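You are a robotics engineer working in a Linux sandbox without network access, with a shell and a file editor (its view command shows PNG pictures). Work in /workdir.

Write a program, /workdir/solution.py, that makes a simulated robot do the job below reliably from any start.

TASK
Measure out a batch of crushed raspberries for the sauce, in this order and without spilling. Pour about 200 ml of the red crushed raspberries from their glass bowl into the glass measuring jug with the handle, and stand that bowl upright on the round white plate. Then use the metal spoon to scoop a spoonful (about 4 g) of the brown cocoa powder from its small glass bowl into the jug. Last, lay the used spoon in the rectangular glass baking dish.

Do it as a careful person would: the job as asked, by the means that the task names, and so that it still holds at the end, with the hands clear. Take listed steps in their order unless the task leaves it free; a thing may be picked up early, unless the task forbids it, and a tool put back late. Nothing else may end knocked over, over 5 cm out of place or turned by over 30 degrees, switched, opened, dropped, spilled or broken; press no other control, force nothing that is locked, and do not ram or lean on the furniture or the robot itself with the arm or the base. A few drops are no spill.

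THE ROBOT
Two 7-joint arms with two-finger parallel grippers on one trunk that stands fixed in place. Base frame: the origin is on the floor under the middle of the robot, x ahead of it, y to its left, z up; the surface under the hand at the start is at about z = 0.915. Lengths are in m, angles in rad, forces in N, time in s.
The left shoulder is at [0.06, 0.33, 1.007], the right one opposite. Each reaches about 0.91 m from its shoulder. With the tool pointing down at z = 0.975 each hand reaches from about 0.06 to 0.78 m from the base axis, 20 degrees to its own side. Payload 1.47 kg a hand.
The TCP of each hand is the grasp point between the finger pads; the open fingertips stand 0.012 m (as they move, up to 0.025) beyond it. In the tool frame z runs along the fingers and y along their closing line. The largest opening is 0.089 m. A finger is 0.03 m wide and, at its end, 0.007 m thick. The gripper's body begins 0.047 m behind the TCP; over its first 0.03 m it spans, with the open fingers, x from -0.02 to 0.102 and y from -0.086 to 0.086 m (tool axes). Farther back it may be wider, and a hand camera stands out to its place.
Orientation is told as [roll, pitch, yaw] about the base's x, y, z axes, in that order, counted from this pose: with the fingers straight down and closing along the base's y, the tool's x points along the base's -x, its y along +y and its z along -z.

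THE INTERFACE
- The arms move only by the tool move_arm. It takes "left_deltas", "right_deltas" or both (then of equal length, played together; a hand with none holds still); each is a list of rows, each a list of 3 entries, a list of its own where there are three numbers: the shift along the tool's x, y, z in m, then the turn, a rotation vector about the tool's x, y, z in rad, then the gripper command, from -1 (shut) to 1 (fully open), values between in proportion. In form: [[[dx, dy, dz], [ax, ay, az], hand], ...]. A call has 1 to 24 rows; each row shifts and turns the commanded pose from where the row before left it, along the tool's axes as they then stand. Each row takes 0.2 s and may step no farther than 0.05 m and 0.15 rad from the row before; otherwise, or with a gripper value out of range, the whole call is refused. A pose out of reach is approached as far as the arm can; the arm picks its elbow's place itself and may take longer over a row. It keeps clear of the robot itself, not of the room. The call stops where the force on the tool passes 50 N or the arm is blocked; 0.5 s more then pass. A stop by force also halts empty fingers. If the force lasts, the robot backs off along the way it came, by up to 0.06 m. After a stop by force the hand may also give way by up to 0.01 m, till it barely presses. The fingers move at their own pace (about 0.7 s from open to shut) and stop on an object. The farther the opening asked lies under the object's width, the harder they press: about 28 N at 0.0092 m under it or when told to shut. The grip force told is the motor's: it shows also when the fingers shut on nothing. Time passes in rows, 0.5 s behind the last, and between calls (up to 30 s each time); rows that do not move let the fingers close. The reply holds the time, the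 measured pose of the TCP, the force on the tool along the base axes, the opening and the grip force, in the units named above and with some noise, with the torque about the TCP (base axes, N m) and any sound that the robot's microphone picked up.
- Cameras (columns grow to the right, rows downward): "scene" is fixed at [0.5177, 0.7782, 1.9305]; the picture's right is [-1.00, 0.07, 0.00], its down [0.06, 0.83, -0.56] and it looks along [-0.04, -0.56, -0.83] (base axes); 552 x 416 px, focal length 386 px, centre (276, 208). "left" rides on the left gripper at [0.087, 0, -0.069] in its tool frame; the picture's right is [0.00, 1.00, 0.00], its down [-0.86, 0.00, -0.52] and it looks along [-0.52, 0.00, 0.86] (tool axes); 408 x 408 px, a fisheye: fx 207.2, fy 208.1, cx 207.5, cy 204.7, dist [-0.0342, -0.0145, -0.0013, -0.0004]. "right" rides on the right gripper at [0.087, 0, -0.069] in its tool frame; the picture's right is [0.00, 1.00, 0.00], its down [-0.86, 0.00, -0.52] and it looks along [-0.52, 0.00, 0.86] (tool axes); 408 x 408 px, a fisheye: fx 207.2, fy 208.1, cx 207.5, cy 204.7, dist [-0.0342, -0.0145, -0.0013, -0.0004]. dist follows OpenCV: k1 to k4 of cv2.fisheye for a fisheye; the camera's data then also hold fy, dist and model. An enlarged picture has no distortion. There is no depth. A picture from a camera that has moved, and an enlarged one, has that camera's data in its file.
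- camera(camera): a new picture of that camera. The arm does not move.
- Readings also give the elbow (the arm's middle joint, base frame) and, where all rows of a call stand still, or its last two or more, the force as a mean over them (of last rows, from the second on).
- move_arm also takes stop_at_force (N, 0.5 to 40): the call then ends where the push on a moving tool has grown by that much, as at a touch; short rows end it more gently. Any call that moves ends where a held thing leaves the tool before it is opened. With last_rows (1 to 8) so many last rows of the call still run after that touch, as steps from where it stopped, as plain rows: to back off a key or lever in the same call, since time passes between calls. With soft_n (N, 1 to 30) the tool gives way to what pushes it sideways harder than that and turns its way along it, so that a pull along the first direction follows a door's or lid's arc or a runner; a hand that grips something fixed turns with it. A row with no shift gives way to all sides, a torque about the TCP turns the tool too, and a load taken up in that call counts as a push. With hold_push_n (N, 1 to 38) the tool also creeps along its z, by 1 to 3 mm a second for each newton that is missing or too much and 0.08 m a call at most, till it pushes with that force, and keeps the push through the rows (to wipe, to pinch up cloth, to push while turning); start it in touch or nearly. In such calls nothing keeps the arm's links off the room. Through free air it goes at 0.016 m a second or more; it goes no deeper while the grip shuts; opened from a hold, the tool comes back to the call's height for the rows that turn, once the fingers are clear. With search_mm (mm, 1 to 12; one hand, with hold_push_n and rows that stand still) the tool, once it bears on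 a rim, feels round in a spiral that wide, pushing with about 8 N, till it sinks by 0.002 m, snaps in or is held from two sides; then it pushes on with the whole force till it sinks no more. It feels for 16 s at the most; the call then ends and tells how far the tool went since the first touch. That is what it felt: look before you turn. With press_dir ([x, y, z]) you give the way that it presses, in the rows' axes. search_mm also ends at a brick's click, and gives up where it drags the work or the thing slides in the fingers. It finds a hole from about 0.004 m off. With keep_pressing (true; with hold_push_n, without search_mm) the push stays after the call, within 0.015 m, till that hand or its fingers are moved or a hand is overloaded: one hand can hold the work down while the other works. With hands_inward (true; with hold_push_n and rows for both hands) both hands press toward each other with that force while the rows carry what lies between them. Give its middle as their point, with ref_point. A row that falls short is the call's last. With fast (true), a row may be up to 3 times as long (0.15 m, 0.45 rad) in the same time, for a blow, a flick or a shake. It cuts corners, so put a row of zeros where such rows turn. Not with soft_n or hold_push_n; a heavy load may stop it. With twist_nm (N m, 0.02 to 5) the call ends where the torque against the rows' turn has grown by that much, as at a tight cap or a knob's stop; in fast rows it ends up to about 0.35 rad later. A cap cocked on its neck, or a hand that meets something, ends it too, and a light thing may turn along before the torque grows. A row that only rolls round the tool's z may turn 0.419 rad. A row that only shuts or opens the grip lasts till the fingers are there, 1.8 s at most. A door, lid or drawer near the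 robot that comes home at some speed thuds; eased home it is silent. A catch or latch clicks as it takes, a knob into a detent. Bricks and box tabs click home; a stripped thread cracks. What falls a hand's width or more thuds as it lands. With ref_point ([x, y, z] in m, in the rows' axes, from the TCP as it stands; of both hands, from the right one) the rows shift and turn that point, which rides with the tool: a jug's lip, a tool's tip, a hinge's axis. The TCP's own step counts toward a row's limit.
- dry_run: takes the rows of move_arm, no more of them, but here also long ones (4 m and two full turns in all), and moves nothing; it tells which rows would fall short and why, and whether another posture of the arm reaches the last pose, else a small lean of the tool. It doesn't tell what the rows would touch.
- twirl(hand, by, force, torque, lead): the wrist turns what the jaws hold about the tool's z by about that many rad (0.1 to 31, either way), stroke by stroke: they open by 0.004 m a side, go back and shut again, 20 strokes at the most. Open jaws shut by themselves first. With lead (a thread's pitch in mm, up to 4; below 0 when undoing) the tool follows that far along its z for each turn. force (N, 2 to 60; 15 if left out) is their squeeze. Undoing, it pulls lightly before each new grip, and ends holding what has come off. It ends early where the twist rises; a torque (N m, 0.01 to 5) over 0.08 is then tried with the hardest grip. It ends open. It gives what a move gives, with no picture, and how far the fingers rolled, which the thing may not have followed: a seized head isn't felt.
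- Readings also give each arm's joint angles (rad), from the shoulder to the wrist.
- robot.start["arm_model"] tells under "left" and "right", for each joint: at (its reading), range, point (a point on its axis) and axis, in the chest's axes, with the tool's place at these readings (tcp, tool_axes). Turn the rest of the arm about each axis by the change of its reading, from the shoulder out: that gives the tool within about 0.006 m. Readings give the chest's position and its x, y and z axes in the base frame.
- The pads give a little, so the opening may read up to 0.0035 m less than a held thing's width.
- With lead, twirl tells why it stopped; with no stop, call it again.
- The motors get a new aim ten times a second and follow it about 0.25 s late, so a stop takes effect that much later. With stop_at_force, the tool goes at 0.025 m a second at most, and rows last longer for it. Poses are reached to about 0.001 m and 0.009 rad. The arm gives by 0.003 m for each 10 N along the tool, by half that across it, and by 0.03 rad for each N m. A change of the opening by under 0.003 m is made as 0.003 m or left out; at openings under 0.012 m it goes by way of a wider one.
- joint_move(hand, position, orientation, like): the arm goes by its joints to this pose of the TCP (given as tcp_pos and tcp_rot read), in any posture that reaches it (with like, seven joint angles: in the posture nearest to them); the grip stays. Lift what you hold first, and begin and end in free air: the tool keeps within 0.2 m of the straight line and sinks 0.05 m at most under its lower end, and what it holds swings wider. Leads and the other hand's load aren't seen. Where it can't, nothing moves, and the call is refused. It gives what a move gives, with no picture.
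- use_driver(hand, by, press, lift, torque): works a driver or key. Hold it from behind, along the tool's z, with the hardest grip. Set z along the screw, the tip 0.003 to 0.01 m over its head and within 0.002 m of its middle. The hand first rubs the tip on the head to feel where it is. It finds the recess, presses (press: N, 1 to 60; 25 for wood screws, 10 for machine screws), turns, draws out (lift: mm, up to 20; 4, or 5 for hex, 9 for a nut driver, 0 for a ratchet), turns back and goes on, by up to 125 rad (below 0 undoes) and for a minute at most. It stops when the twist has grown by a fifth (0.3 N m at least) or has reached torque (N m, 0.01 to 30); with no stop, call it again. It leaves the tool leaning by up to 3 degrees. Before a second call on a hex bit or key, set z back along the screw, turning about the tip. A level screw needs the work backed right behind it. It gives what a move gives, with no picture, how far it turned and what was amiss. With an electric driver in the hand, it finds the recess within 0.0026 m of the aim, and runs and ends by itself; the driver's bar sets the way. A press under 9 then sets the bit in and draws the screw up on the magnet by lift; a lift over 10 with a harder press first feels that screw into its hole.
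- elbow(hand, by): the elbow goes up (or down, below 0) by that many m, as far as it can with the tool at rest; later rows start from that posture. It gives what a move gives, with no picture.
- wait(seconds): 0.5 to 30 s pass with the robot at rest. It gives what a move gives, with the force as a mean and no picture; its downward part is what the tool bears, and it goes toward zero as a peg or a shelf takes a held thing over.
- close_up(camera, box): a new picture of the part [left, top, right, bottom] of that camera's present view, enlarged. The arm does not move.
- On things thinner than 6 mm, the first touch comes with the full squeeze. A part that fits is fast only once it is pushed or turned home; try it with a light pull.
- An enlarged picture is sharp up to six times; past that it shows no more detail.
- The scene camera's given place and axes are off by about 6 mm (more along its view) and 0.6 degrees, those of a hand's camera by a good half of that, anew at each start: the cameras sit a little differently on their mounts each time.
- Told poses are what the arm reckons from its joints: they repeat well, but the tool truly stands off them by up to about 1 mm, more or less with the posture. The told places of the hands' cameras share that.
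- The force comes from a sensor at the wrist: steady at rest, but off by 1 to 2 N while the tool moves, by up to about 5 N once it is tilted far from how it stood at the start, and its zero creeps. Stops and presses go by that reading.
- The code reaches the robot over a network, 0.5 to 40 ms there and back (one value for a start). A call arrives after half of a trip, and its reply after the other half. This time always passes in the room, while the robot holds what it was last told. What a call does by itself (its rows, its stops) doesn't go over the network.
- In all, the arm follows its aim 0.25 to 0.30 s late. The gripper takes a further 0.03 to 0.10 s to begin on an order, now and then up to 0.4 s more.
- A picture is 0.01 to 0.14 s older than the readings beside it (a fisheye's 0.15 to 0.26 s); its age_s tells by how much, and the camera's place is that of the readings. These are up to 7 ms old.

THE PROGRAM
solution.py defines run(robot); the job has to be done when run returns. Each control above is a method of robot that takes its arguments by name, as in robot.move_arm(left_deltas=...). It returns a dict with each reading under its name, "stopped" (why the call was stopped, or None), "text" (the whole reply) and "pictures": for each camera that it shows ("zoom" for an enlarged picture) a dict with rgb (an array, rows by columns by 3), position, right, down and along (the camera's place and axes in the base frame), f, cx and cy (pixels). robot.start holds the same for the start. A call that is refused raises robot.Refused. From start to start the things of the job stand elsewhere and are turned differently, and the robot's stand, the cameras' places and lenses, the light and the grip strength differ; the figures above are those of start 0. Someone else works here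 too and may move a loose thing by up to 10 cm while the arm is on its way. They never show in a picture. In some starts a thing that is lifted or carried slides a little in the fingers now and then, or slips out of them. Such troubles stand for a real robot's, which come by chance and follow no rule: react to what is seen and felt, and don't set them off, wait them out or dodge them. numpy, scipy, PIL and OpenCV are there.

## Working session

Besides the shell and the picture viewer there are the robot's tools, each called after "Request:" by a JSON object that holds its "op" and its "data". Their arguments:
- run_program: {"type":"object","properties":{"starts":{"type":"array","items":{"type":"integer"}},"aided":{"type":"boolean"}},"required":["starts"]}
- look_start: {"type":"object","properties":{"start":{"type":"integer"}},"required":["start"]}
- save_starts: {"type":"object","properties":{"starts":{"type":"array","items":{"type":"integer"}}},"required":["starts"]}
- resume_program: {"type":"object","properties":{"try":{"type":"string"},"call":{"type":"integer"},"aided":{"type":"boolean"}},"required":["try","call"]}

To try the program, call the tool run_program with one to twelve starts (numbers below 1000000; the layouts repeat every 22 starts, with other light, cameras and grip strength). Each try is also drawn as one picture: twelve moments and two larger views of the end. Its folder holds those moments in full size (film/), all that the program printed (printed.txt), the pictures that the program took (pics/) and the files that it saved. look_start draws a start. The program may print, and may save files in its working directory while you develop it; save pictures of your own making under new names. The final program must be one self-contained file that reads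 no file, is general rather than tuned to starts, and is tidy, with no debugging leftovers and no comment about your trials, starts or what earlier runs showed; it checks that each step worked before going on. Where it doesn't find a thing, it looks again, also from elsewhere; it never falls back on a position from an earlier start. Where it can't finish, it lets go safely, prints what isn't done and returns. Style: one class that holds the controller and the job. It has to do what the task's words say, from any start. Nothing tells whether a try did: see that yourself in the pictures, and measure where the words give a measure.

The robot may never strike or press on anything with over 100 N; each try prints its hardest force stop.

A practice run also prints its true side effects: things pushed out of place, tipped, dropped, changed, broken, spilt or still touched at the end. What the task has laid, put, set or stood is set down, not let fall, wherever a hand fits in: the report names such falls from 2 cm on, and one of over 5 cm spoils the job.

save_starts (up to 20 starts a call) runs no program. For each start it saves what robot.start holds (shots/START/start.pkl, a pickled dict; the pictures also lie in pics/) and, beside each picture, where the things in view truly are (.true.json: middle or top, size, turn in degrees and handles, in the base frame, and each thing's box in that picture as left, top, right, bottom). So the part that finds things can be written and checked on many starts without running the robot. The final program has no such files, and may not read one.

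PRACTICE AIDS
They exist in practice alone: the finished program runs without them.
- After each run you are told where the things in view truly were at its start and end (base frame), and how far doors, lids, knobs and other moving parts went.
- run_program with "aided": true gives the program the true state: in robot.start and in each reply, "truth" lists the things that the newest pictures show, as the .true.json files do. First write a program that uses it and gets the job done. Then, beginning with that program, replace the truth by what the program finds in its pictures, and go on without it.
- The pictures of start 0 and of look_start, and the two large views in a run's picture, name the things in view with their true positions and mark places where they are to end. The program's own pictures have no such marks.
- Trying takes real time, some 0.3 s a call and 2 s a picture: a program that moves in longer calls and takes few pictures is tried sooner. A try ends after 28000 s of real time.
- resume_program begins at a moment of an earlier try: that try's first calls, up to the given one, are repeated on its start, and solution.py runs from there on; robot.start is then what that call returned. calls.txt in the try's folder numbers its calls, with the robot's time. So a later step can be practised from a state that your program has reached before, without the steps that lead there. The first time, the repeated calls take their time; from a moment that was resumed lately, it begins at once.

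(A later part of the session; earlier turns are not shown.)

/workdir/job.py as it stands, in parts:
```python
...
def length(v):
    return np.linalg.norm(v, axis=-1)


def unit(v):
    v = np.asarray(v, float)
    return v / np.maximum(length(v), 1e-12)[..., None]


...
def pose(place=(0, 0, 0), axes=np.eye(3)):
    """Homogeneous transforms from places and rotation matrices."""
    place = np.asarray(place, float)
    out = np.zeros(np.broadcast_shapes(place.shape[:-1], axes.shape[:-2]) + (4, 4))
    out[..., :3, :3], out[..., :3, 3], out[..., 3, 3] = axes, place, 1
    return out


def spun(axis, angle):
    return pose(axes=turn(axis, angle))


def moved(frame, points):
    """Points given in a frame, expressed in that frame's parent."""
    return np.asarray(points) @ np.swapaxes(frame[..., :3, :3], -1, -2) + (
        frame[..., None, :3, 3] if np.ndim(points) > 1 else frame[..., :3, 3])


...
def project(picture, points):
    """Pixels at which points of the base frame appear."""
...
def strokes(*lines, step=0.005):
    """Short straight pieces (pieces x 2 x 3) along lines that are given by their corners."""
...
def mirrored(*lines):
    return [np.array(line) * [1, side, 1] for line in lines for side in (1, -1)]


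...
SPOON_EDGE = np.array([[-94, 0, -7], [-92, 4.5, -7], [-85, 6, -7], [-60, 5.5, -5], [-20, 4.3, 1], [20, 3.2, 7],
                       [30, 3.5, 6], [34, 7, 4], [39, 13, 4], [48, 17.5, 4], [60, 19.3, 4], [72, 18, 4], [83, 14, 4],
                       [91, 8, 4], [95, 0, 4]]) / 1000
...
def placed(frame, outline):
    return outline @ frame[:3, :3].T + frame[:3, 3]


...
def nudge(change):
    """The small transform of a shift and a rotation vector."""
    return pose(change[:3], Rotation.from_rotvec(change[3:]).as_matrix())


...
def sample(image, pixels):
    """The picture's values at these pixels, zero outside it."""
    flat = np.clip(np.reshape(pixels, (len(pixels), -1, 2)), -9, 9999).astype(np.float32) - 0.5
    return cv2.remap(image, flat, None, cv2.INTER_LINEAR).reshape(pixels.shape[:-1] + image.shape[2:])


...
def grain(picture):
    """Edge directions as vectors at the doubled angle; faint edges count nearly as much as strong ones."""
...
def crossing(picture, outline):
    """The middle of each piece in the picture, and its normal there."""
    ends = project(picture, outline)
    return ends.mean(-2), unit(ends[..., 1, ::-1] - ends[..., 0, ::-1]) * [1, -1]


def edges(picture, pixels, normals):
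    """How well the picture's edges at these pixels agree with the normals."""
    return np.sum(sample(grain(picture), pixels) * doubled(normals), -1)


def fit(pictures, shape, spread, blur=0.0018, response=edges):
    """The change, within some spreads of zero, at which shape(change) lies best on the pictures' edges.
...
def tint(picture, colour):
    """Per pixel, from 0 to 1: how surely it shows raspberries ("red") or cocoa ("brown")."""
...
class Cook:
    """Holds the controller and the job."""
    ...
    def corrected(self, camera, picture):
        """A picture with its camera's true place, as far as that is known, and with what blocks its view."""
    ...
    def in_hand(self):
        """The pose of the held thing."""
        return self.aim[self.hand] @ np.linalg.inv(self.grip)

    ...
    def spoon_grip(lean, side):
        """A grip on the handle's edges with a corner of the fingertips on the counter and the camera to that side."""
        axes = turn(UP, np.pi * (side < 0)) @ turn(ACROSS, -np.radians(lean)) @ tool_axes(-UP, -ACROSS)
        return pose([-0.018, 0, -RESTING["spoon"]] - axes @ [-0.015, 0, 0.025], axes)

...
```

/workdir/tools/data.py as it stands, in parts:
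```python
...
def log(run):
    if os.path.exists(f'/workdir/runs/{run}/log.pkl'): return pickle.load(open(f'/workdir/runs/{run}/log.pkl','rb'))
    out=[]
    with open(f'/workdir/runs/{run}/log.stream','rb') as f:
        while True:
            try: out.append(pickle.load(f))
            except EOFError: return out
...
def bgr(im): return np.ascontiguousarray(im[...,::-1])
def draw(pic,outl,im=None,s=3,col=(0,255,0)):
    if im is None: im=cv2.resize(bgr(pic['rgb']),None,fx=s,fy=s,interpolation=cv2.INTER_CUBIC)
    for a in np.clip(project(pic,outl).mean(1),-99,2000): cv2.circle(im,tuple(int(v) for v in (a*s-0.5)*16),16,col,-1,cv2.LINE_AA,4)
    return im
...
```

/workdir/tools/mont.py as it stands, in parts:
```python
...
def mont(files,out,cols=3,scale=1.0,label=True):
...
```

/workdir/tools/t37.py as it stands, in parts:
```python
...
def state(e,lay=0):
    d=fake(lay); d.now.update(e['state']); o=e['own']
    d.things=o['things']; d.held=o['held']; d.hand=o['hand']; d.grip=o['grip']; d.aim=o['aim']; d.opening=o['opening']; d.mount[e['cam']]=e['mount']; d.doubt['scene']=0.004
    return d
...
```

```bash
cd /workdir; sed -n '/STEP add_cocoa/,/STEP lay/p' runs/034_start316/debug.txt | grep -v "examine\|STOP\|takers\|spots" | cut -c1-150; cat > tools/t51.py <<'E'
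from t37 import *
def inhand(d,p,rs):
    thing,outline=d.in_hand(),OUTLINES['spoon']
    pivot,spread=moved(d.grip,[0,0,0.015]),[0.006,0.0005,0.001,rs,0.1,0.01]
    outline=outline[(outline[:,0,0]>0)]
    slid=lambda c: pose(pivot)@nudge(c)@pose(-pivot)
    c,s=fit([dict(p,load=np.zeros((0,4)),doubt=0.002)],lambda c:placed(thing@slid(c),outline),spread,blur=0.0008)
    return c,s[0],thing@slid(c),outline
ims=[]
for run in sorted(glob.glob('/workdir/runs/03[124]*')):
    L=log(run.split('/')[-1]); out=[]
    for i,e in enumerate(L):
        if e['tag']=='ih_spoon' and 'own' in e and e['own']['grip'][0,2]>0 and abs((e['own']['aim'][e['cam']]@np.linalg.inv(e['own']['grip']))[2,0])<0.03 and len(out)<2 and 'spoon' in e['truth']:
            d=state(e); p=d.corrected(e['cam'],e['pic'])
            c0,s0,_,_=inhand(d,p,0); c,s,T,o=inhand(d,p,0.2)
            out.append(f"true {e['truth']['spoon']['tilt']} s0 {s0:.2f} roll {np.degrees(c[3]):.0f} pitch {np.degrees(c[4]):.0f} s {s:.2f} |")
            if e['truth']['spoon']['tilt']>9 or len(ims)<3: ims.append(cv2.resize(draw(p,placed(T,o),s=0.5 if 0 else 1),(400,400)))
    if out: print(run[-12:],*out)
mont(ims[:12],'/workdir/view/a.png',4,1)
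E
cd tools; python t51.py
```

```text
[132] STEP add_cocoa wall 1325
[132] pick spoon right tool z [ 0.64  0.   -0.77] x [0.77 0.   0.64] yaw -87.0
[144]   confirm spoon True spoon:[1, -4, 0]y-0
[145]   confirm spoon False spoon:[-24, 54, 0]y-4
[145] TROUBLE RuntimeError('the spoon is out of sight')
[145] RECOVER RuntimeError('the spoon is out of sight')
[201] pick spoon right tool z [ 0.64  0.   -0.77] x [0.77 0.   0.64] yaw -84.0
[214]   confirm spoon True spoon:[1, -3, 0]y0
[216]   confirm spoon True spoon:[3, -9, 0]y2
[223]   picked spoon 0.0084 28.0 err=[ 2.9 -8.8  1. ] tilt est 0.0 true 14
[223] bring cocoa
[223]   in hand spoon err=[ 1.5 -6.6 -2.5] tilt est 11.9 true 14 turned [ 0.  11.9 -1.1] w 0.0084
[228]   confirm cocoa True cocoa:[0, -1, 0]
[228]   in hand spoon err=[ 3.8 -5.5 -9.9] tilt est 47.6 true 34 turned [-0.   5.6 -0.3] w 0.0084
[228]   in hand spoon err=[  3.8  -5.7 -11.4] tilt est 50.5 true 34 turned [-0.   2.9  0.4] w 0.0084
[228] TROUBLE RuntimeError('the spoon has slid in the fingers')
[228] RECOVER RuntimeError('the spoon has slid in the fingers')
[230] bring None
[230]   in hand spoon err=[  3.1  -5.7 -12.2] tilt est 50.8 true 34 turned [-0.   0.1  0.8] w 0.0084
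[239]   in hand spoon err=[  3.8 -14.   -0.5] tilt est 3.8 true 24 turned [-0.  -3.8 -0.5] w 0.0084
[239]   way 186
[239] put spoon [ 0.5375 -0.0656  0.924 ] -75.0
[247]   confirm spoon False spoon:[11, -13, 0]y25
[260]   put done spoon:[2, -5, 0]y-2
[260] pick spoon left tool z [ 0.64  0.   -0.77] x [0.77 0.   0.64] yaw -102.0
[266]   confirm spoon True spoon:[-2, -4, 0]y-1
[268]   confirm spoon True spoon:[-2, -3, 0]y0
[275]   picked spoon 0.0084 27.9 err=[-1.3 -3.1  0. ] tilt est 0.0 true 17
[275] bring None
[275]   in hand spoon err=[-0.3 -7.4 -0.7] tilt est 3.1 true 17 turned [-0.   3.1  0.8] w 0.0084
[278]   in hand spoon err=[ 2.5 -8.2 -0.3] tilt est 0.9 true 17 turned [ 0.   0.9 -0. ] w 0.0084
[278]   way 80
[278] put spoon [ 0.5885 -0.0716  0.924 ] -75.0
[286]   confirm spoon False spoon:[2, -8, 0]y-2
[292]   put done spoon:[-6, -6, 0]y5
[292] pick spoon right tool z [ 0.64  0.   -0.77] x [0.77 0.   0.64] yaw -68.0
[307]   confirm spoon True spoon:[-3, -6, 0]y4
[308]   confirm spoon True spoon:[-1, -4, 0]y2
[316]   picked spoon 0.0087 28.1 err=[ 1.2 -4.   0. ] tilt est 0.0 true 17
[316] bring cocoa
[316]   in hand spoon err=[ 3.1 -6.8 -0.7] tilt est 2.8 true 17 turned [0.  2.8 1.4] w 0.0087
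[321]   confirm cocoa True cocoa:[-1, 1, 0]
[321]   in hand spoon err=[ 4.5 -4.8 -7.1] tilt est 43.3 true 43 turned [ 0.   1.3 -0.4] w 0.0087
[321]   way 20
[331]   in hand spoon err=[ 6.5 -8.  -0.1] tilt est 0.2 true 22 turned [0.  0.2 0.4] w 0.0084
[331]   spoonful 0.07 depth 0.0 cocoa 0.0
[346]   in hand spoon err=[ 5.7 -6.9  0.7] tilt est 0.3 true 22 turned [ 0.   0.3 -0.2] w 0.0084
[346]   spoonful 3.87 depth 0.005 cocoa 0.0
[346] bring jug
[346]   in hand spoon err=[ 5.7 -6.9  0.6] tilt est 0.1 true 22 turned [ 0.  -0.2 -0. ] w 0.0084
[350]   confirm jug True jug:[1, -3, 0]y-0
[350]   in hand spoon err=[ 2.4 -8.6  0. ] tilt est 0.8 true 24 turned [ 0.  -0.8  0.3] w 0.0084
[350]   way 18
[350]   spoonful 3.16 depth 0.005 cocoa 0.0
[361]   in hand spoon err=[ 2.  -9.4 -2.6] tilt est 8.4 true 27 turned [0.  8.4 0. ] w 0.0084
[361]   spoonful 0.0 depth 0.005 cocoa 0.0
[361] STEP lay_spoon wall 2103
031_start222 true 7 s0 0.46 roll 6 pitch 1 s 0.66 | true 7 s0 0.68 roll 4 pitch 1 s 0.68 |
031_start223 true 1 s0 0.66 roll 1 pitch 1 s 0.69 | true 2 s0 0.73 roll -1 pitch 1 s 0.73 |
031_start225 true 4 s0 0.62 roll 0 pitch 1 s 0.62 | true 4 s0 0.76 roll -2 pitch -0 s 0.77 |
031_start226 true 4 s0 0.67 roll 0 pitch 5 s 0.67 | true 3 s0 0.59 roll 2 pitch -1 s 0.58 |
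031_start228 true 16 s0 0.52 roll -10 pitch 9 s 0.55 | true 21 s0 0.47 roll 13 pitch 6 s 0.49 |
031_start234 true 1 s0 0.64 roll 1 pitch 0 s 0.65 | true 1 s0 0.63 roll 12 pitch -2 s 0.64 |
031_start235 true 1 s0 0.35 roll -19 pitch 0 s 0.43 | true 5 s0 0.31 roll 9 pitch -9 s 0.53 |
031_start239 true 2 s0 0.63 roll -1 pitch 1 s 0.64 | true 2 s0 0.64 roll 1 pitch -0 s 0.64 |
032_start244 true 1 s0 0.62 roll -0 pitch 0 s 0.62 | true 3 s0 0.54 roll 3 pitch -1 s 0.56 |
032_start247 true 1 s0 0.64 roll -2 pitch 1 s 0.64 | true 4 s0 0.52 roll -3 pitch -1 s 0.52 |
032_start250 true 1 s0 0.65 roll -1 pitch 1 s 0.65 | true 2 s0 0.54 roll -3 pitch -0 s 0.55 |
032_start254 true 0 s0 0.61 roll -2 pitch 0 s 0.61 | true 1 s0 0.39 roll 11 pitch -8 s 0.44 |
032_start256 true 1 s0 0.61 roll -1 pitch 1 s 0.58 | true 4 s0 0.57 roll 2 pitch -1 s 0.58 |
032_start260 true 0 s0 0.62 roll -0 pitch 0 s 0.62 | true 1 s0 0.50 roll 1 pitch -2 s 0.51 |
032_start262 true 1 s0 0.66 roll 1 pitch 1 s 0.66 | true 3 s0 0.53 roll -6 pitch -5 s 0.54 |
032_start266 true 1 s0 0.65 roll -2 pitch 1 s 0.67 | true 2 s0 0.60 roll -11 pitch -5 s 0.61 |
032_start272 true 1 s0 0.68 roll 1 pitch 1 s 0.68 | true 3 s0 0.59 roll 7 pitch -3 s 0.62 |
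032_start278 true 0 s0 0.65 roll -1 pitch 1 s 0.65 | true 2 s0 0.57 roll -3 pitch -0 s 0.61 |
034_start308 true 4 s0 0.69 roll 1 pitch 1 s 0.69 | true 4 s0 0.69 roll 1 pitch 1 s 0.69 |
034_start310 true 17 s0 0.53 roll 10 pitch 5 s 0.59 | true 18 s0 0.63 roll 14 pitch -2 s 0.72 |Traceback (most recent call last):
  File "/workdir/tools/t51.py", line 13, in <module>
    if e['tag']=='ih_spoon' and 'own' in e and e['own']['grip'][0,2]>0 and abs((e['own']['aim'][e['cam']]@np.linalg.inv(e['own']['grip']))[2,0])<0.03 and len(out)<2 and 'spoon' in e['truth']:
                                                                                ~~~~~~~~~~~~~~~^^^^^^^^^^
KeyError: 'scene'
```

```bash
cd /workdir; cat > tools/t52.py <<'E'
from t37 import *
ims=[]
for run in sorted(glob.glob('/workdir/runs/03[124]*')):
    L=log(run.split('/')[-1]); out=[]
    for i,e in enumerate(L):
        if 'own' in e and 'spoon' in e['truth']:
            t=('H' if e['own']['held']=='spoon' else '')+str(e['truth']['spoon']['tilt'])
            if not out or out[-1]!=t: out.append(t)
            if run.endswith(('316','310')) and e['tag']=='ih_spoon' and e['cam']!='scene': ims.append(cv2.putText(cv2.resize(bgr(e['pic']['rgb']),(300,300)),run[-3:]+' '+t,(3,16),0,0.6,(0,255,255),2))
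    print(run[-12:],*out)
mont(ims[:24],'/workdir/view/a.png',6,1)
E
cd tools; python t52.py
```

```text
031_start220 0
031_start221 0 H13 17 H20 0 14
031_start222 0 H7 H35 H7 H8 H7 H6 H7 4
031_start223 0 H1 H2 0 H1 H42 H1 H2 4 H17 H21 17
031_start225 0 H4 H46 H4 4
031_start226 0 H1 0 H4 H40 H3 H2 H3 4
031_start228 0 14 H16 H36 H21 H24 17 H18 H38 H18 H19 17
031_start230 0 5 1 0
031_start231 0
031_start234 0 H1 H43 H1 H2 H1 H2 0 H8 H12 14
031_start235 0 H1 H5 0 H5 H42 H1 H3 4
031_start239 0 H2 H42 H2 H3 H4 0 H3 2
032_start244 0 H1 H42 H3 H4 H43 H3 H4 H41 H4 H3
032_start247 0 H1 H46 H4 H2 H38 H6 H7 H6 H36 H4
032_start250 0 H1 H49 H2 H48 H1 H61 H50 H3
032_start251 0
032_start254 0 H0 H49 H1 H9 H7 H49 H3 H2 H47 H3 H4
032_start256 0 H1 H47 H4 H3 H6 H42 H5 4 H4 H43 H5
032_start260 0 H0 H50 H1 H0 H49 H3 H2 H49 H3
032_start261 0
032_start262 0 H1 H42 H3 H41 H3 H51 H41 H3
032_start266 0 H1 H41 H2 H4 H40 H1 H40 H3
032_start272 0 H1 H49 H3 H2 H48 H3 H57 H51 H2
032_start278 0 H0 H41 H2 H41 H42 H3 H53 H41 H4
034_start308 0 H4 4 H4 H42 H4 H3 H2 H3 4
034_start310 0 17 H17 H40 H18 H19 H26 0 H1 0
034_start312 0 H2 H4 0 H5 17
034_start313 0 H0 H1 0 H2 H43 H2 H7 0
034_start316 0 12 9 14 H14 H34 H24 17 H17 17 H17 H43 H22 H24 H27 H29 14
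034_start318 0 4 H4 0 H0 H41 H1 H2 H1 H3 H2 0
```

View /workdir/view/a.png

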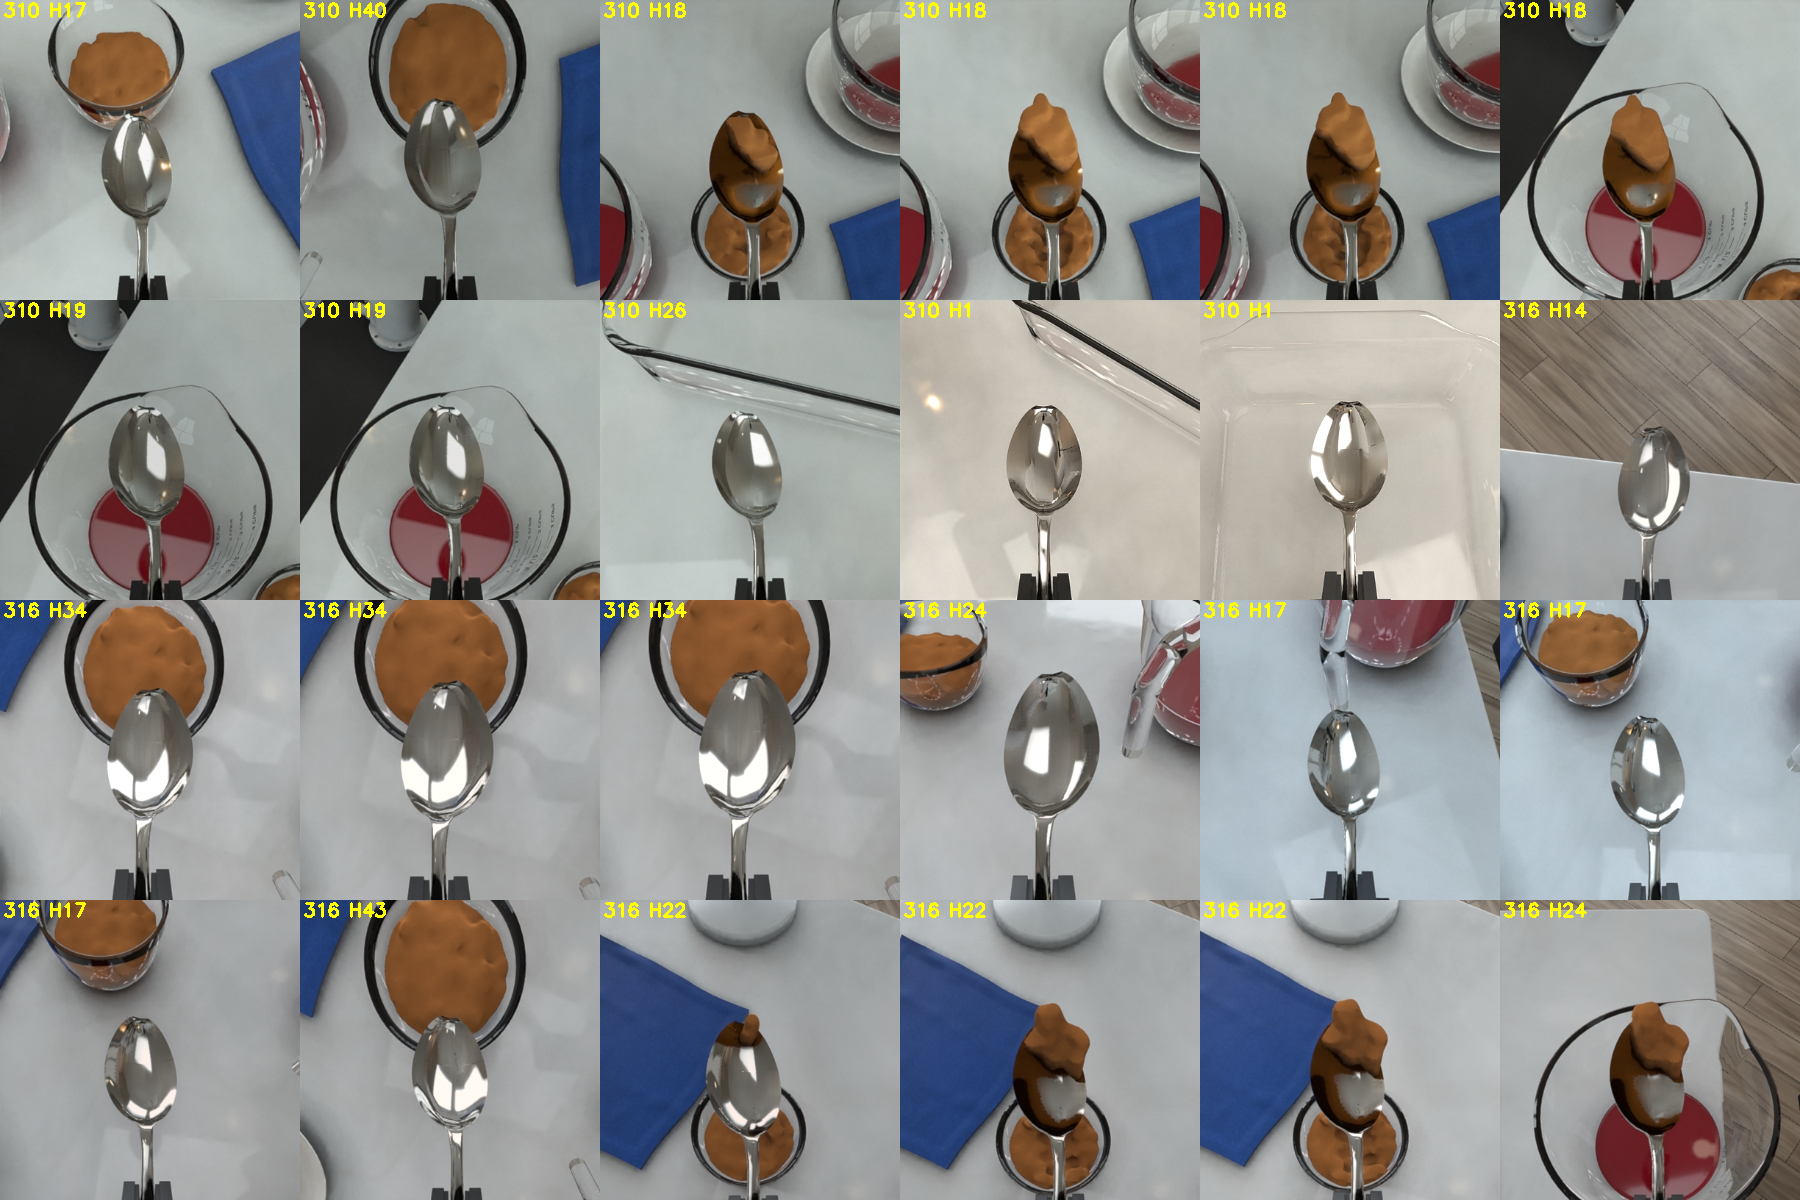

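```bash
cd /workdir; cat > tools/t53.py <<'E'
from t37 import *
D=[]
for run in sorted(glob.glob('/workdir/runs/03[124]*')):
    L=log(run.split('/')[-1]); n=0; last=None
    for i,e in enumerate(L):
        if e['tag']=='ih_spoon' and 'own' in e and e['cam']!='scene' and e['own']['grip'][0,2]>0 and 'spoon' in e['truth']:
            nxt=L[i+1]['tag'] if i+1<len(L) else ''
            d=state(e); p=d.corrected(e['cam'],e['pic'])
            sc=length(moved(d.in_hand(),[0.055,0,0])-p['position'])/p['f']/0.0004
            if sc<1:
                p['rgb']=cv2.resize(p['rgb'],None,fx=sc,fy=sc,interpolation=cv2.INTER_AREA); p.update({k:p[k]*sc for k in('f','fy','cx','cy') if k in p})
            u=project(p,moved(d.in_hand(),SPOON_HEAD+[0.012,0,0])); b=sample(tint(p,'brown'),u[None,None]+np.mgrid[-10:11,-10:11].T).mean()
            if b>0.2: continue
            p.pop('brown'); p.pop('red')
            D.append(dict(run=run[-3:],p=p,thing=d.in_hand(),grip=d.grip,t=e['truth']['spoon'],w=e['state'][e['cam']+'_gripper_width']))
pickle.dump(D,open('/workdir/view/ih.pkl','wb')); print(len(D))
E
cat > tools/t54.py <<'E'
from t37 import *
from multiprocessing import Pool
D=pickle.load(open('/workdir/view/ih.pkl','rb'))
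def one(a):
    i,spread,blur,lo=a; e=D[i]
    thing,outline=e['thing'],OUTLINES['spoon']
    pivot=moved(e['grip'],[0,0,0.015]); pivot[2]=0.001
    outline=outline[(outline[:,0,0]>lo)]
    slid=lambda c: pose(pivot)@nudge(c)@pose(-pivot)
    c,s=fit([dict(e['p'],load=np.zeros((0,4)),doubt=0.002)],lambda c:placed(thing@slid(c),outline),spread,blur=blur)
    T=thing@slid(c)
    return np.degrees(np.arccos(T[2,2])),np.degrees(np.arcsin(T[2,1])),np.degrees(np.arcsin(-T[2,0])),s[0],length(T[:3,3]-e['t']['centre'])*1000
if __name__=='__main__':
  true=np.array([e['t']['tilt'] for e in D])
  for spread,blur,lo in (([0.006,0.0005,0.001,0,0.1,0.01],0.0008,0),([0.006,0.0005,0.001,0.2,0.1,0.01],0.0008,0),([0.006,0.0005,0.001,0.2,0.1,0.01],0.0004,0),([0.006,0.001,0.001,0.25,0.1,0.02],0.0004,0.02)):
    with Pool(8) as P: R=np.array(P.map(one,[(i,spread,blur,lo) for i in range(len(D))]))
    lv=true<30
    print(spread,blur,lo,'tilt err',np.quantile(np.abs(R[lv,0]-true[lv]),[.5,.8,.95,1]).round(1),'pos',np.quantile(R[:,4],[.5,.8,.95,1]).round(1))
    print('  rolled',[(D[i]['run'],int(true[i]),int(R[i,1]),int(R[i,2])) for i in np.flatnonzero(lv&(true>10))])
    print('  false',[(D[i]['run'],int(true[i]),int(R[i,1]),int(R[i,2])) for i in np.flatnonzero(lv&(true<=10)&(abs(R[:,1])>6))])
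E
cd tools; nproc; python t53.py; OMP_NUM_THREADS=1 python t54.py
```

```text
2
178
[0.006, 0.0005, 0.001, 0, 0.1, 0.01] 0.0008 0 tilt err [ 1.6  6.3 18.5 24.6] pos [  3.8   7.3  14.1 566.9]
  rolled [('223', 17, 0, 13), ('223', 21, 0, -9), ('228', 16, 0, 14), ('228', 21, 0, 2), ('228', 21, 0, 3), ('228', 21, 0, 3), ('228', 24, 0, -4), ('228', 18, 0, 7), ('228', 19, 0, 1), ('228', 19, 0, 1), ('228', 19, 0, -5), ('234', 12, 0, 6), ('310', 17, 0, 6), ('310', 19, 0, -2), ('310', 19, 0, -2), ('310', 26, 0, 3), ('312', 17, 8, -12), ('312', 17, 8, -11), ('312', 17, 0, -32), ('312', 17, 0, -31), ('316', 14, 0, 11), ('316', 24, 0, 2), ('316', 17, 0, 3), ('316', 17, 0, 0), ('316', 17, 0, 2), ('316', 22, 0, 0), ('316', 27, 0, 3), ('316', 27, 0, 8), ('316', 29, 0, -4)]
  false []
[0.006, 0.0005, 0.001, 0.2, 0.1, 0.01] 0.0008 0 tilt err [ 1.6  4.6 15.6 19.4] pos [  3.7   5.7  14.2 567. ]
  rolled [('223', 17, -13, 9), ('223', 21, -28, -6), ('228', 16, -21, 0), ('228', 21, 2, 3), ('228', 21, 9, 4), ('228', 21, -1, 3), ('228', 24, -7, -6), ('228', 18, -24, -5), ('228', 19, 15, -1), ('228', 19, 14, 0), ('228', 19, -6, -3), ('234', 12, -5, 6), ('310', 17, 13, 1), ('310', 19, 7, -3), ('310', 19, 7, -3), ('310', 26, 18, 0), ('312', 17, 7, -12), ('312', 17, 8, -11), ('312', 17, 4, -33), ('312', 17, -1, -31), ('316', 14, -1, 11), ('316', 24, 0, 4), ('316', 17, 14, 1), ('316', 17, 16, -2), ('316', 17, 15, 0), ('316', 22, 3, 0), ('316', 27, 28, -2), ('316', 27, 13, 2), ('316', 29, 13, -5)]
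  false [('222', 7, -23, 6), ('234', 8, -9, -1), ('235', 1, -18, 2), ('235', 5, -19, -3), ('312', 5, -9, 0), ('313', 2, -7, 0), ('318', 2, -10, 4)]
[0.006, 0.0005, 0.001, 0.2, 0.1, 0.01] 0.0004 0 tilt err [ 1.8  4.2 12.6 17.6] pos [  3.7   6.   12.  567. ]
  rolled [('223', 17, -5, 12), ('223', 21, -23, -6), ('228', 16, -23, 0), ('228', 21, -26, -7), ('228', 21, -13, -1), ('228', 21, -2, 3), ('228', 24, -8, -5), ('228', 18, -21, -3), ('228', 19, 15, -1), ('228', 19, 14, -1), ('228', 19, -7, -2), ('234', 12, -11, 0), ('310', 17, 14, 1), ('310', 19, 8, -4), ('310', 19, 8, -4), ('310', 26, 18, 0), ('312', 17, 4, -13), ('312', 17, 8, -11), ('312', 17, 2, -33), ('312', 17, -1, -31), ('316', 14, -2, 15), ('316', 24, -3, -6), ('316', 17, 14, 0), ('316', 17, 7, 0), ('316', 17, 16, 0), ('316', 22, 4, 0), ('316', 27, 16, 0), ('316', 27, 14, 1), ('316', 29, 14, -6)]
  false [('234', 8, -9, -1), ('235', 1, -7, -2), ('235', 5, -14, -6), ('308', 4, 6, 0), ('312', 5, -10, 0), ('313', 2, -6, 0), ('318', 2, -10, 4)]
[0.006, 0.001, 0.001, 0.25, 0.1, 0.02] 0.0004 0.02 tilt err [ 1.4  3.6 13.6 23.1] pos [  3.7   5.4  11.2 567.6]
  rolled [('223', 17, -18, 0), ('223', 21, -16, -11), ('228', 16, -18, 0), ('228', 21, -5, -3), ('228', 21, -14, -1), ('228', 21, -3, 3), ('228', 24, -8, -6), ('228', 18, 12, 0), ('228', 19, 12, -1), ('228', 19, 12, 0), ('228', 19, -9, -5), ('234', 12, -10, 0), ('310', 17, 12, 1), ('310', 19, 9, -4), ('310', 19, 9, -4), ('310', 26, 17, 0), ('312', 17, 27, -10), ('312', 17, 8, -11), ('312', 17, 0, -32), ('312', 17, 20, -32), ('316', 14, -11, 1), ('316', 24, -3, -6), ('316', 17, 12, 1), ('316', 17, 13, -2), ('316', 17, 14, 0), ('316', 22, 4, 1), ('316', 27, 24, -3), ('316', 27, 25, 1), ('316', 29, 33, -6)]
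  false [('234', 8, -7, 0), ('235', 1, -23, -2), ('312', 5, -6, 0), ('318', 2, 6, 2)]
```

```bash
cd /workdir; cat > tools/t55.py <<'E'
from t37 import *
D=pickle.load(open('/workdir/view/ih.pkl','rb'))
D=[e for e in D if length(e['thing'][:3,3]-e['t']['centre'])<0.05]; pickle.dump(D,open('/workdir/view/ih.pkl','wb'))
def one(e,spread,blur,lo):
    thing,outline=e['thing'],OUTLINES['spoon']
    pivot=moved(e['grip'],[0,0,0.015]); pivot[2]=0.001
    outline=outline[(outline[:,0,0]>lo)]
    slid=lambda c: pose(pivot)@nudge(c)@pose(-pivot)
    c,s=fit([dict(e['p'],load=np.zeros((0,4)),doubt=0.002)],lambda c:placed(thing@slid(c),outline),spread,blur=blur)
    T=thing@slid(c)
    return T,outline,s[0]
ims=[]
sel=[e for e in D if e['t']['tilt']<2][::7][:4]+[e for e in D if 10<e['t']['tilt']<30 and e['run'] in('228','316','310')][::2]
for e in sel[:12]:
    T,o,s=one(e,[0.006,0.001,0.001,0.25,0.1,0.02],0.0004,0)
    im=draw(e['p'],placed(T,o),s=1.6); im=cv2.resize(im,(480,480))
    ims.append(cv2.putText(im,f"{e['run']} true {e['t']['tilt']} roll {np.degrees(np.arcsin(T[2,1])):.0f} s{s:.2f}",(3,16),0,0.6,(0,255,255),2))
mont(ims,'/workdir/view/a.png',4,1)
E
cd tools; python t55.py
```

```text
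(no output)
```

View /workdir/view/a.png

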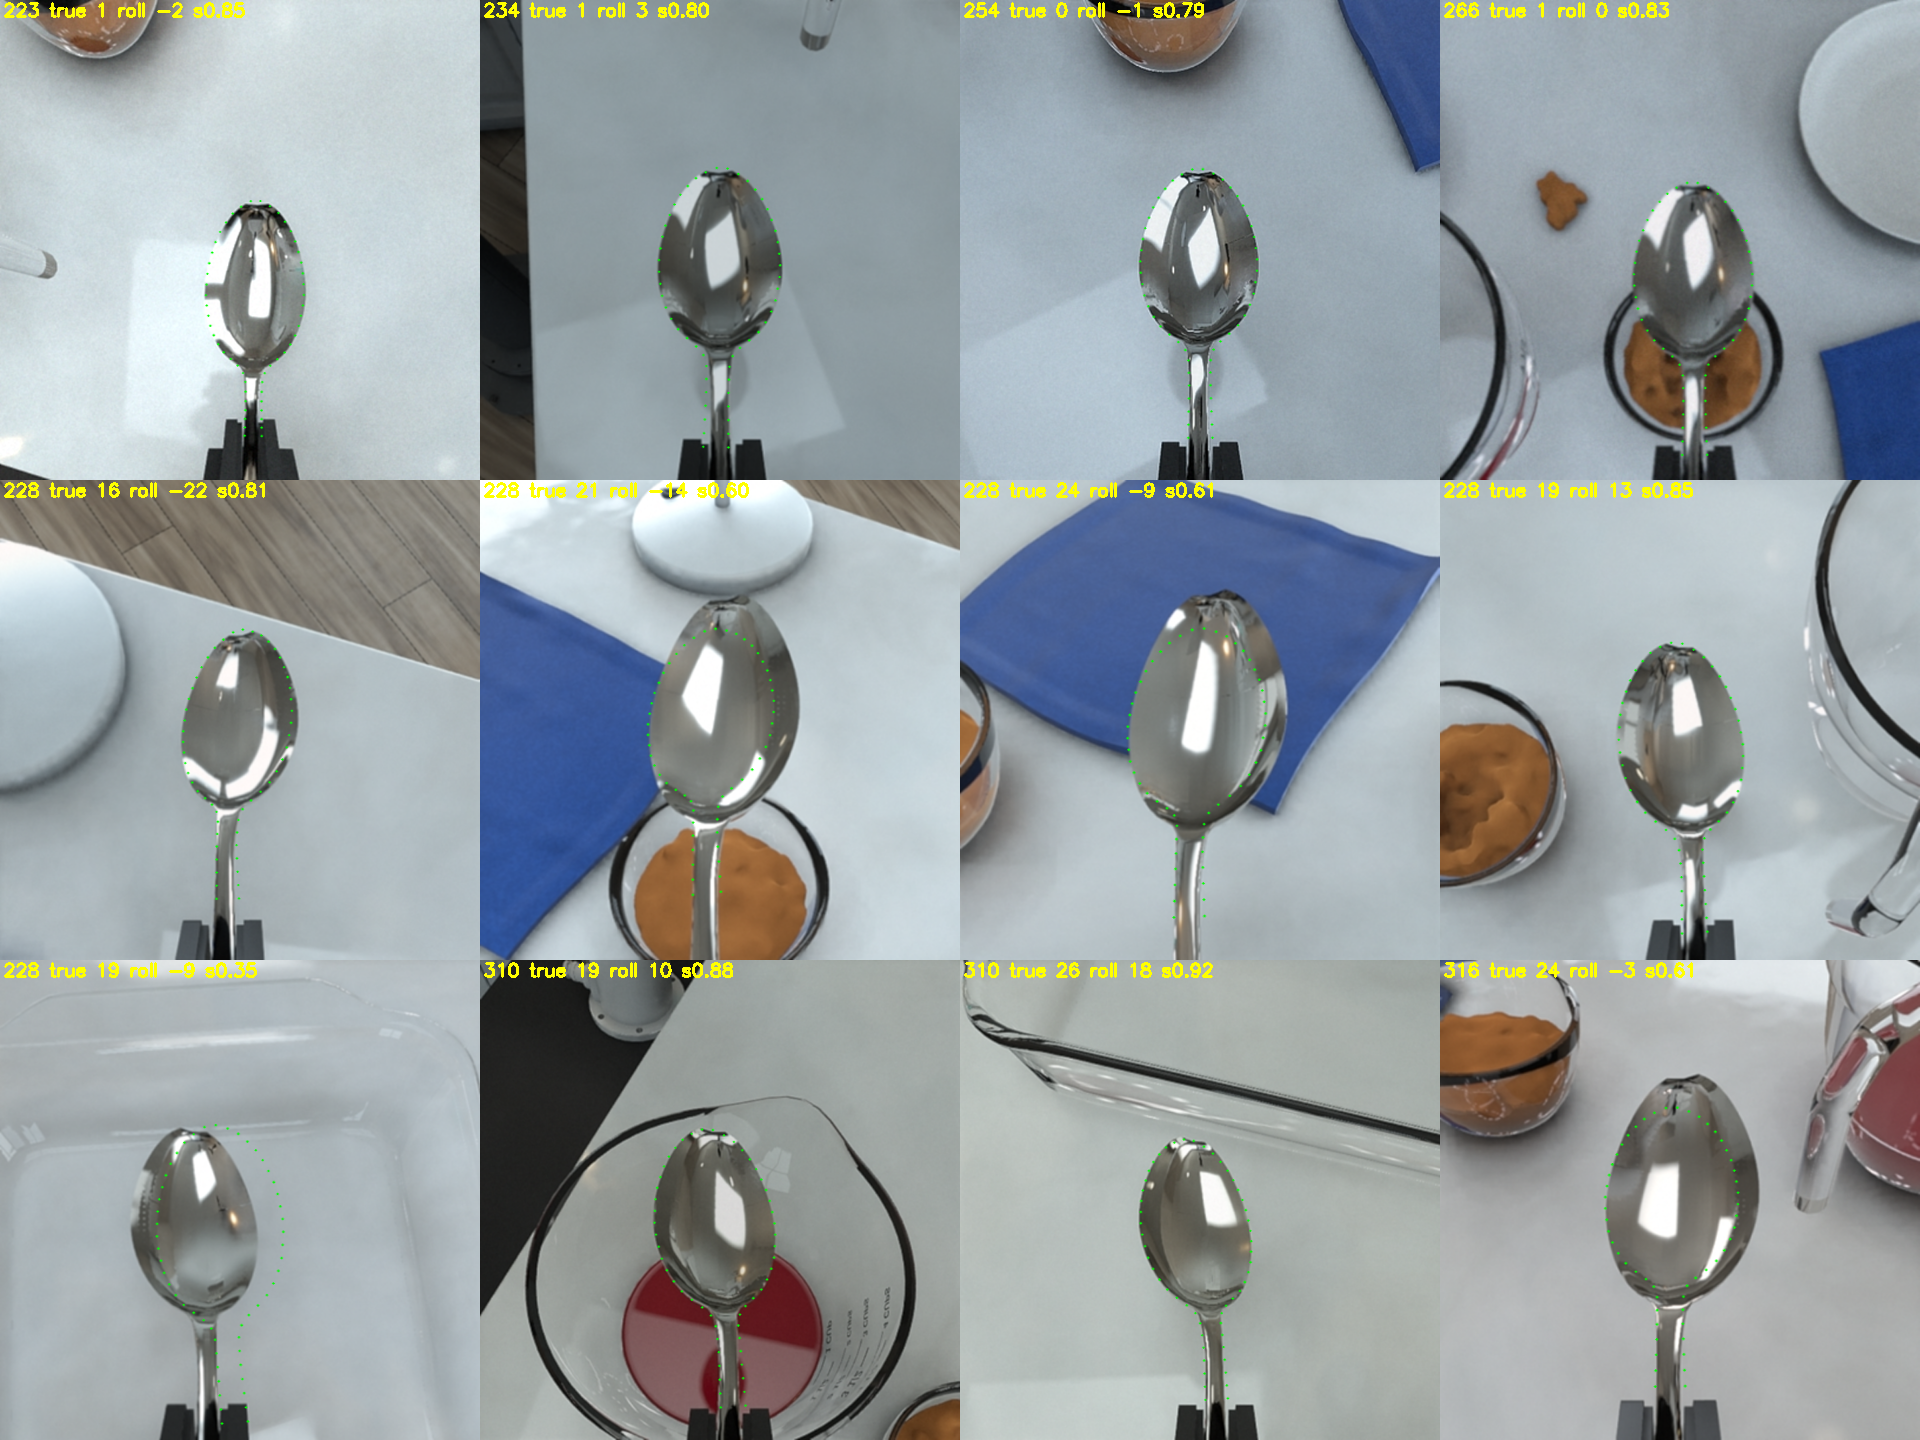

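```bash
cd /workdir; cat > tools/t56.py <<'E'
from t37 import *
from multiprocessing import Pool
import job
D=pickle.load(open('/workdir/view/ih.pkl','rb'))
HANDLE=unit([1,0,0.15]); PIV=np.array([-0.018,0,0.0013])
NOM=Cook.spoon_grip(40,1)
def slid(grip,c):
    cl=grip[:3,1]; up=unit(np.cross(HANDLE,cl))
    shift=c[0]*HANDLE+c[1]*cl+c[2]*up
    return pose(PIV+shift)@spun(cl,c[4])@spun(up,c[5])@spun(HANDLE,c[3])@pose(-PIV)
def best(e,edge,blur=0.0005,lo=0.0):
    outline=strokes(*mirrored(edge),step=0.004); outline=outline[outline[:,0,0]>lo]
    tool=e['thing']@e['grip']; out=[]
    for lean in (40,20):
        g0=Cook.spoon_grip(lean,1)
        if abs(g0[0,2]-e['grip'][0,2])>0.2 and lean==20: continue
        for r in (0,-0.3,0.3):
            g=np.linalg.inv(slid(g0,[0,0,0,r,0,0]))@g0; T=tool@np.linalg.inv(g)
            c,s=fit([dict(e['p'],load=np.zeros((0,4)),doubt=0.002)],lambda c:placed(T@slid(g,c),outline),[0.006,0.0007,0.001,0.1,0.1,0.01],blur=blur)
            out.append((s[0],T@slid(g,c)))
    return max(out,key=lambda a:a[0])
def one(a): return best(D[a[0]],*a[1:])
def report(R):
    true=np.array([e['t']['tilt'] for e in D]); T=np.array([r[1] for r in R]); s=np.array([r[0] for r in R])
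    tilt=np.degrees(np.arccos(T[:,2,2])); roll=np.degrees(np.arcsin(T[:,2,1])); pit=np.degrees(np.arcsin(-T[:,2,0])); lv=true<30
    pos=length(T[:,:3,3]-[e['t']['centre'] for e in D])*1000
    print('tilt err',np.quantile(np.abs(tilt-true)[lv],[.5,.8,.95,1]).round(1),np.quantile(np.abs(tilt-true)[~lv],[.5,.8,.95,1]).round(1),'pos',np.quantile(pos,[.5,.8,.95,1]).round(1),'score',np.quantile(s,[0,.05,.2,.5]).round(2))
    print('  rolled',[(D[i]['run'],int(true[i]),int(roll[i]),int(pit[i]),round(float(s[i]),2)) for i in np.flatnonzero(lv&(true>10))])
    print('  false',[(D[i]['run'],int(true[i]),int(roll[i]),int(pit[i]),round(float(s[i]),2)) for i in np.flatnonzero(lv&(true<=10)&(abs(tilt-true)>4))])
if __name__=='__main__':
    edge=SPOON_EDGE.copy()
    for e in D: grain(e['p'])
    for it in range(3):
        with Pool(2) as P: R=P.map(one,[(i,edge) for i in range(len(D))])
        report(R)
        good=[i for i,r in enumerate(R) if r[0]>0.7]
        w=np.array([3 if abs(R[i][1][2,1])>0.15 else 1 for i in good])
        for sweep in range(2):
          for k in range(4,len(edge)):
            for ax in (0,1,2):
                if k==len(edge)-1 and ax==1: continue
                if ax==0 and k not in (6,7,8,13,14): continue
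                if ax==2 and k<7: continue
                sc=[]; ds=np.array([-1,-0.5,-0.2,0,0.2,0.5,1])*0.001*(1 if ax!=2 else 1.5)
                for dlt in ds:
                    E=edge.copy(); E[k,ax]+=dlt; seg=E[k-1:k+2]
                    pts=np.concatenate([np.linspace(a,b,5) for a,b in zip(seg,seg[1:])]); o=np.stack([pts[:-1],pts[1:]],1); o=o[length(o[:,0]-o[:,1])>1e-6]; o=np.r_[o,o*[1,-1,1]]
                    sc.append(np.average([edges(D[i]['p'],*crossing(D[i]['p'],placed(R[i][1],o))).mean() for i in good],weights=w)-2e3*dlt**2*(3 if ax==2 else 1))
                edge[k,ax]+=ds[np.argmax(sc)]
        print((edge*1000).round(1).tolist(),flush=True)
E
cd tools; time OMP_NUM_THREADS=1 python t56.py
```

```text
tilt err [ 1.3  3.1 14.9 26.2] [ 0.8  1.4  8.5 22.7] pos [ 2.9  4.   6.2 42.9] score [0.14 0.36 0.57 0.65]
  rolled [('223', 17, -18, 1, 0.57), ('223', 21, -17, -11, 0.83), ('228', 16, -16, 1, 0.66), ('228', 21, -16, -13, 0.77), ('228', 21, -15, -13, 0.75), ('228', 21, -16, -13, 0.75), ('228', 24, -15, -17, 0.7), ('228', 18, 14, 0, 0.59), ('228', 19, 17, 0, 0.65), ('228', 19, 16, 0, 0.65), ('228', 19, -4, -16, 0.28), ('234', 12, -13, 0, 0.66), ('310', 17, 12, 1, 0.59), ('310', 19, 14, -4, 0.77), ('310', 19, 16, -5, 0.73), ('310', 26, 25, -1, 0.63), ('316', 14, -11, 0, 0.56), ('316', 24, -10, -19, 0.77), ('316', 17, 13, 0, 0.62), ('316', 17, 14, -2, 0.72), ('316', 17, 15, 0, 0.63), ('316', 22, 17, -3, 0.59), ('316', 27, 23, -2, 0.71), ('316', 27, 24, -3, 0.81), ('316', 29, 24, -10, 0.69)]
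  false [('223', 1, -24, 7, 0.66), ('235', 5, -15, -10, 0.46), ('239', 2, -19, 7, 0.61), ('244', 3, 11, -1, 0.49), ('247', 2, 11, -8, 0.37), ('247', 2, 9, -9, 0.33), ('247', 4, 24, -13, 0.14), ('254', 2, -20, 8, 0.56), ('254', 2, 6, -3, 0.57), ('256', 6, -30, -9, 0.28), ('256', 5, -10, -8, 0.34), ('313', 0, -4, 0, 0.68), ('313', 7, -10, -6, 0.33), ('318', 3, 18, 2, 0.41), ('318', 3, 18, -1, 0.48)]
[[-94.0, 0.0, -7.0], [-92.0, 4.5, -7.0], [-85.0, 6.0, -7.0], [-60.0, 5.5, -5.0], [-20.0, 3.8, 1.0], [20.0, 2.7, 7.0], [32.0, 3.7, 6.0], [34.5, 7.0, 5.0], [39.0, 13.0, 4.6], [48.0, 18.0, 3.3], [60.0, 20.0, 4.0], [72.0, 18.0, 3.4], [83.0, 13.6, 4.0], [91.0, 8.4, 4.0], [95.5, 0.0, 4.0]]
tilt err [ 1.1  2.2  8.1 23.3] [ 0.7  1.1  5.2 18.4] pos [ 2.8  3.9  6.9 33.1] score [0.16 0.35 0.68 0.76]
  rolled [('223', 17, -19, 0, 0.65), ('223', 21, -19, -12, 0.94), ('228', 16, -17, 0, 0.76), ('228', 21, -16, -14, 0.86), ('228', 21, -17, -14, 0.84), ('228', 21, -16, -14, 0.86), ('228', 24, -17, -17, 0.82), ('228', 18, 14, 0, 0.65), ('228', 19, 19, -1, 0.75), ('228', 19, 19, -1, 0.74), ('228', 19, 7, -8, 0.3), ('234', 12, -14, 0, 0.75), ('310', 17, 15, 0, 0.72), ('310', 19, 16, -5, 0.85), ('310', 19, 17, -5, 0.82), ('310', 26, 27, -3, 0.73), ('316', 14, -16, 0, 0.65), ('316', 24, -12, -20, 0.87), ('316', 17, 13, 0, 0.75), ('316', 17, 15, -3, 0.82), ('316', 17, 15, 0, 0.73), ('316', 22, 20, -3, 0.62), ('316', 27, 25, -3, 0.78), ('316', 27, 24, -3, 0.89), ('316', 29, 25, -11, 0.8)]
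  false [('235', 1, -4, -5, 0.55), ('235', 5, -11, -6, 0.53), ('244', 3, 10, -2, 0.52), ('247', 2, 6, -7, 0.33), ('247', 2, 9, -9, 0.36), ('247', 4, 19, -17, 0.16), ('256', 5, -16, -12, 0.3), ('313', 7, -13, -6, 0.28), ('318', 3, 12, 0, 0.46), ('318', 3, 14, 4, 0.54)]
[[-94.0, 0.0, -7.0], [-92.0, 4.5, -7.0], [-85.0, 6.0, -7.0], [-60.0, 5.5, -5.0], [-20.0, 3.3, 1.0], [20.0, 2.5, 7.0], [32.7, 3.9, 6.0], [34.5, 7.2, 5.6], [39.0, 12.8, 4.3], [48.0, 18.0, 3.0], [60.0, 20.2, 3.4], [72.0, 18.0, 3.4], [83.0, 13.6, 3.7], [90.3, 9.1, 3.7], [95.5, 0.0, 4.3]]
tilt err [ 1.   2.   8.4 20.8] [ 0.7  1.1  1.9 19.6] pos [ 2.7  3.7  6.5 46.1] score [0.19 0.44 0.69 0.78]
  rolled [('223', 17, -19, 0, 0.68), ('223', 21, -19, -12, 0.96), ('228', 16, -17, 0, 0.78), ('228', 21, -17, -14, 0.85), ('228', 21, -17, -14, 0.84), ('228', 21, -16, -14, 0.86), ('228', 24, -17, -18, 0.85), ('228', 18, 14, 0, 0.66), ('228', 19, 19, -1, 0.76), ('228', 19, 19, -1, 0.76), ('228', 19, 0, -13, 0.3), ('234', 12, -15, 0, 0.76), ('310', 17, 15, 0, 0.75), ('310', 19, 18, -6, 0.83), ('310', 19, 17, -6, 0.83), ('310', 26, 27, -3, 0.75), ('316', 14, -14, 0, 0.67), ('316', 24, -13, -20, 0.88), ('316', 17, 14, 0, 0.79), ('316', 17, 15, -3, 0.84), ('316', 17, 16, 0, 0.75), ('316', 22, 20, -3, 0.64), ('316', 27, 25, -3, 0.79), ('316', 27, 25, -3, 0.87), ('316', 29, 25, -12, 0.82)]
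  false [('235', 1, -12, -4, 0.43), ('235', 5, -12, -7, 0.53), ('244', 3, 9, -2, 0.52), ('247', 2, 18, -5, 0.4), ('247', 2, 9, -9, 0.35), ('247', 4, 22, -10, 0.19), ('256', 5, 9, -7, 0.44), ('318', 3, 12, 0, 0.45), ('318', 3, 17, 3, 0.54)]
[[-94.0, 0.0, -7.0], [-92.0, 4.5, -7.0], [-85.0, 6.0, -7.0], [-60.0, 5.5, -5.0], [-20.0, 3.1, 1.0], [20.0, 2.5, 7.0], [32.9, 3.9, 6.0], [34.7, 7.4, 5.6], [39.0, 12.6, 4.0], [48.0, 18.0, 2.7], [60.0, 20.2, 3.4], [72.0, 18.0, 3.4], [83.0, 13.6, 3.7], [89.6, 9.5, 3.7], [95.5, 0.0, 4.3]]
real	0m16.998s
user	0m24.887s
sys	0m0.351s
```

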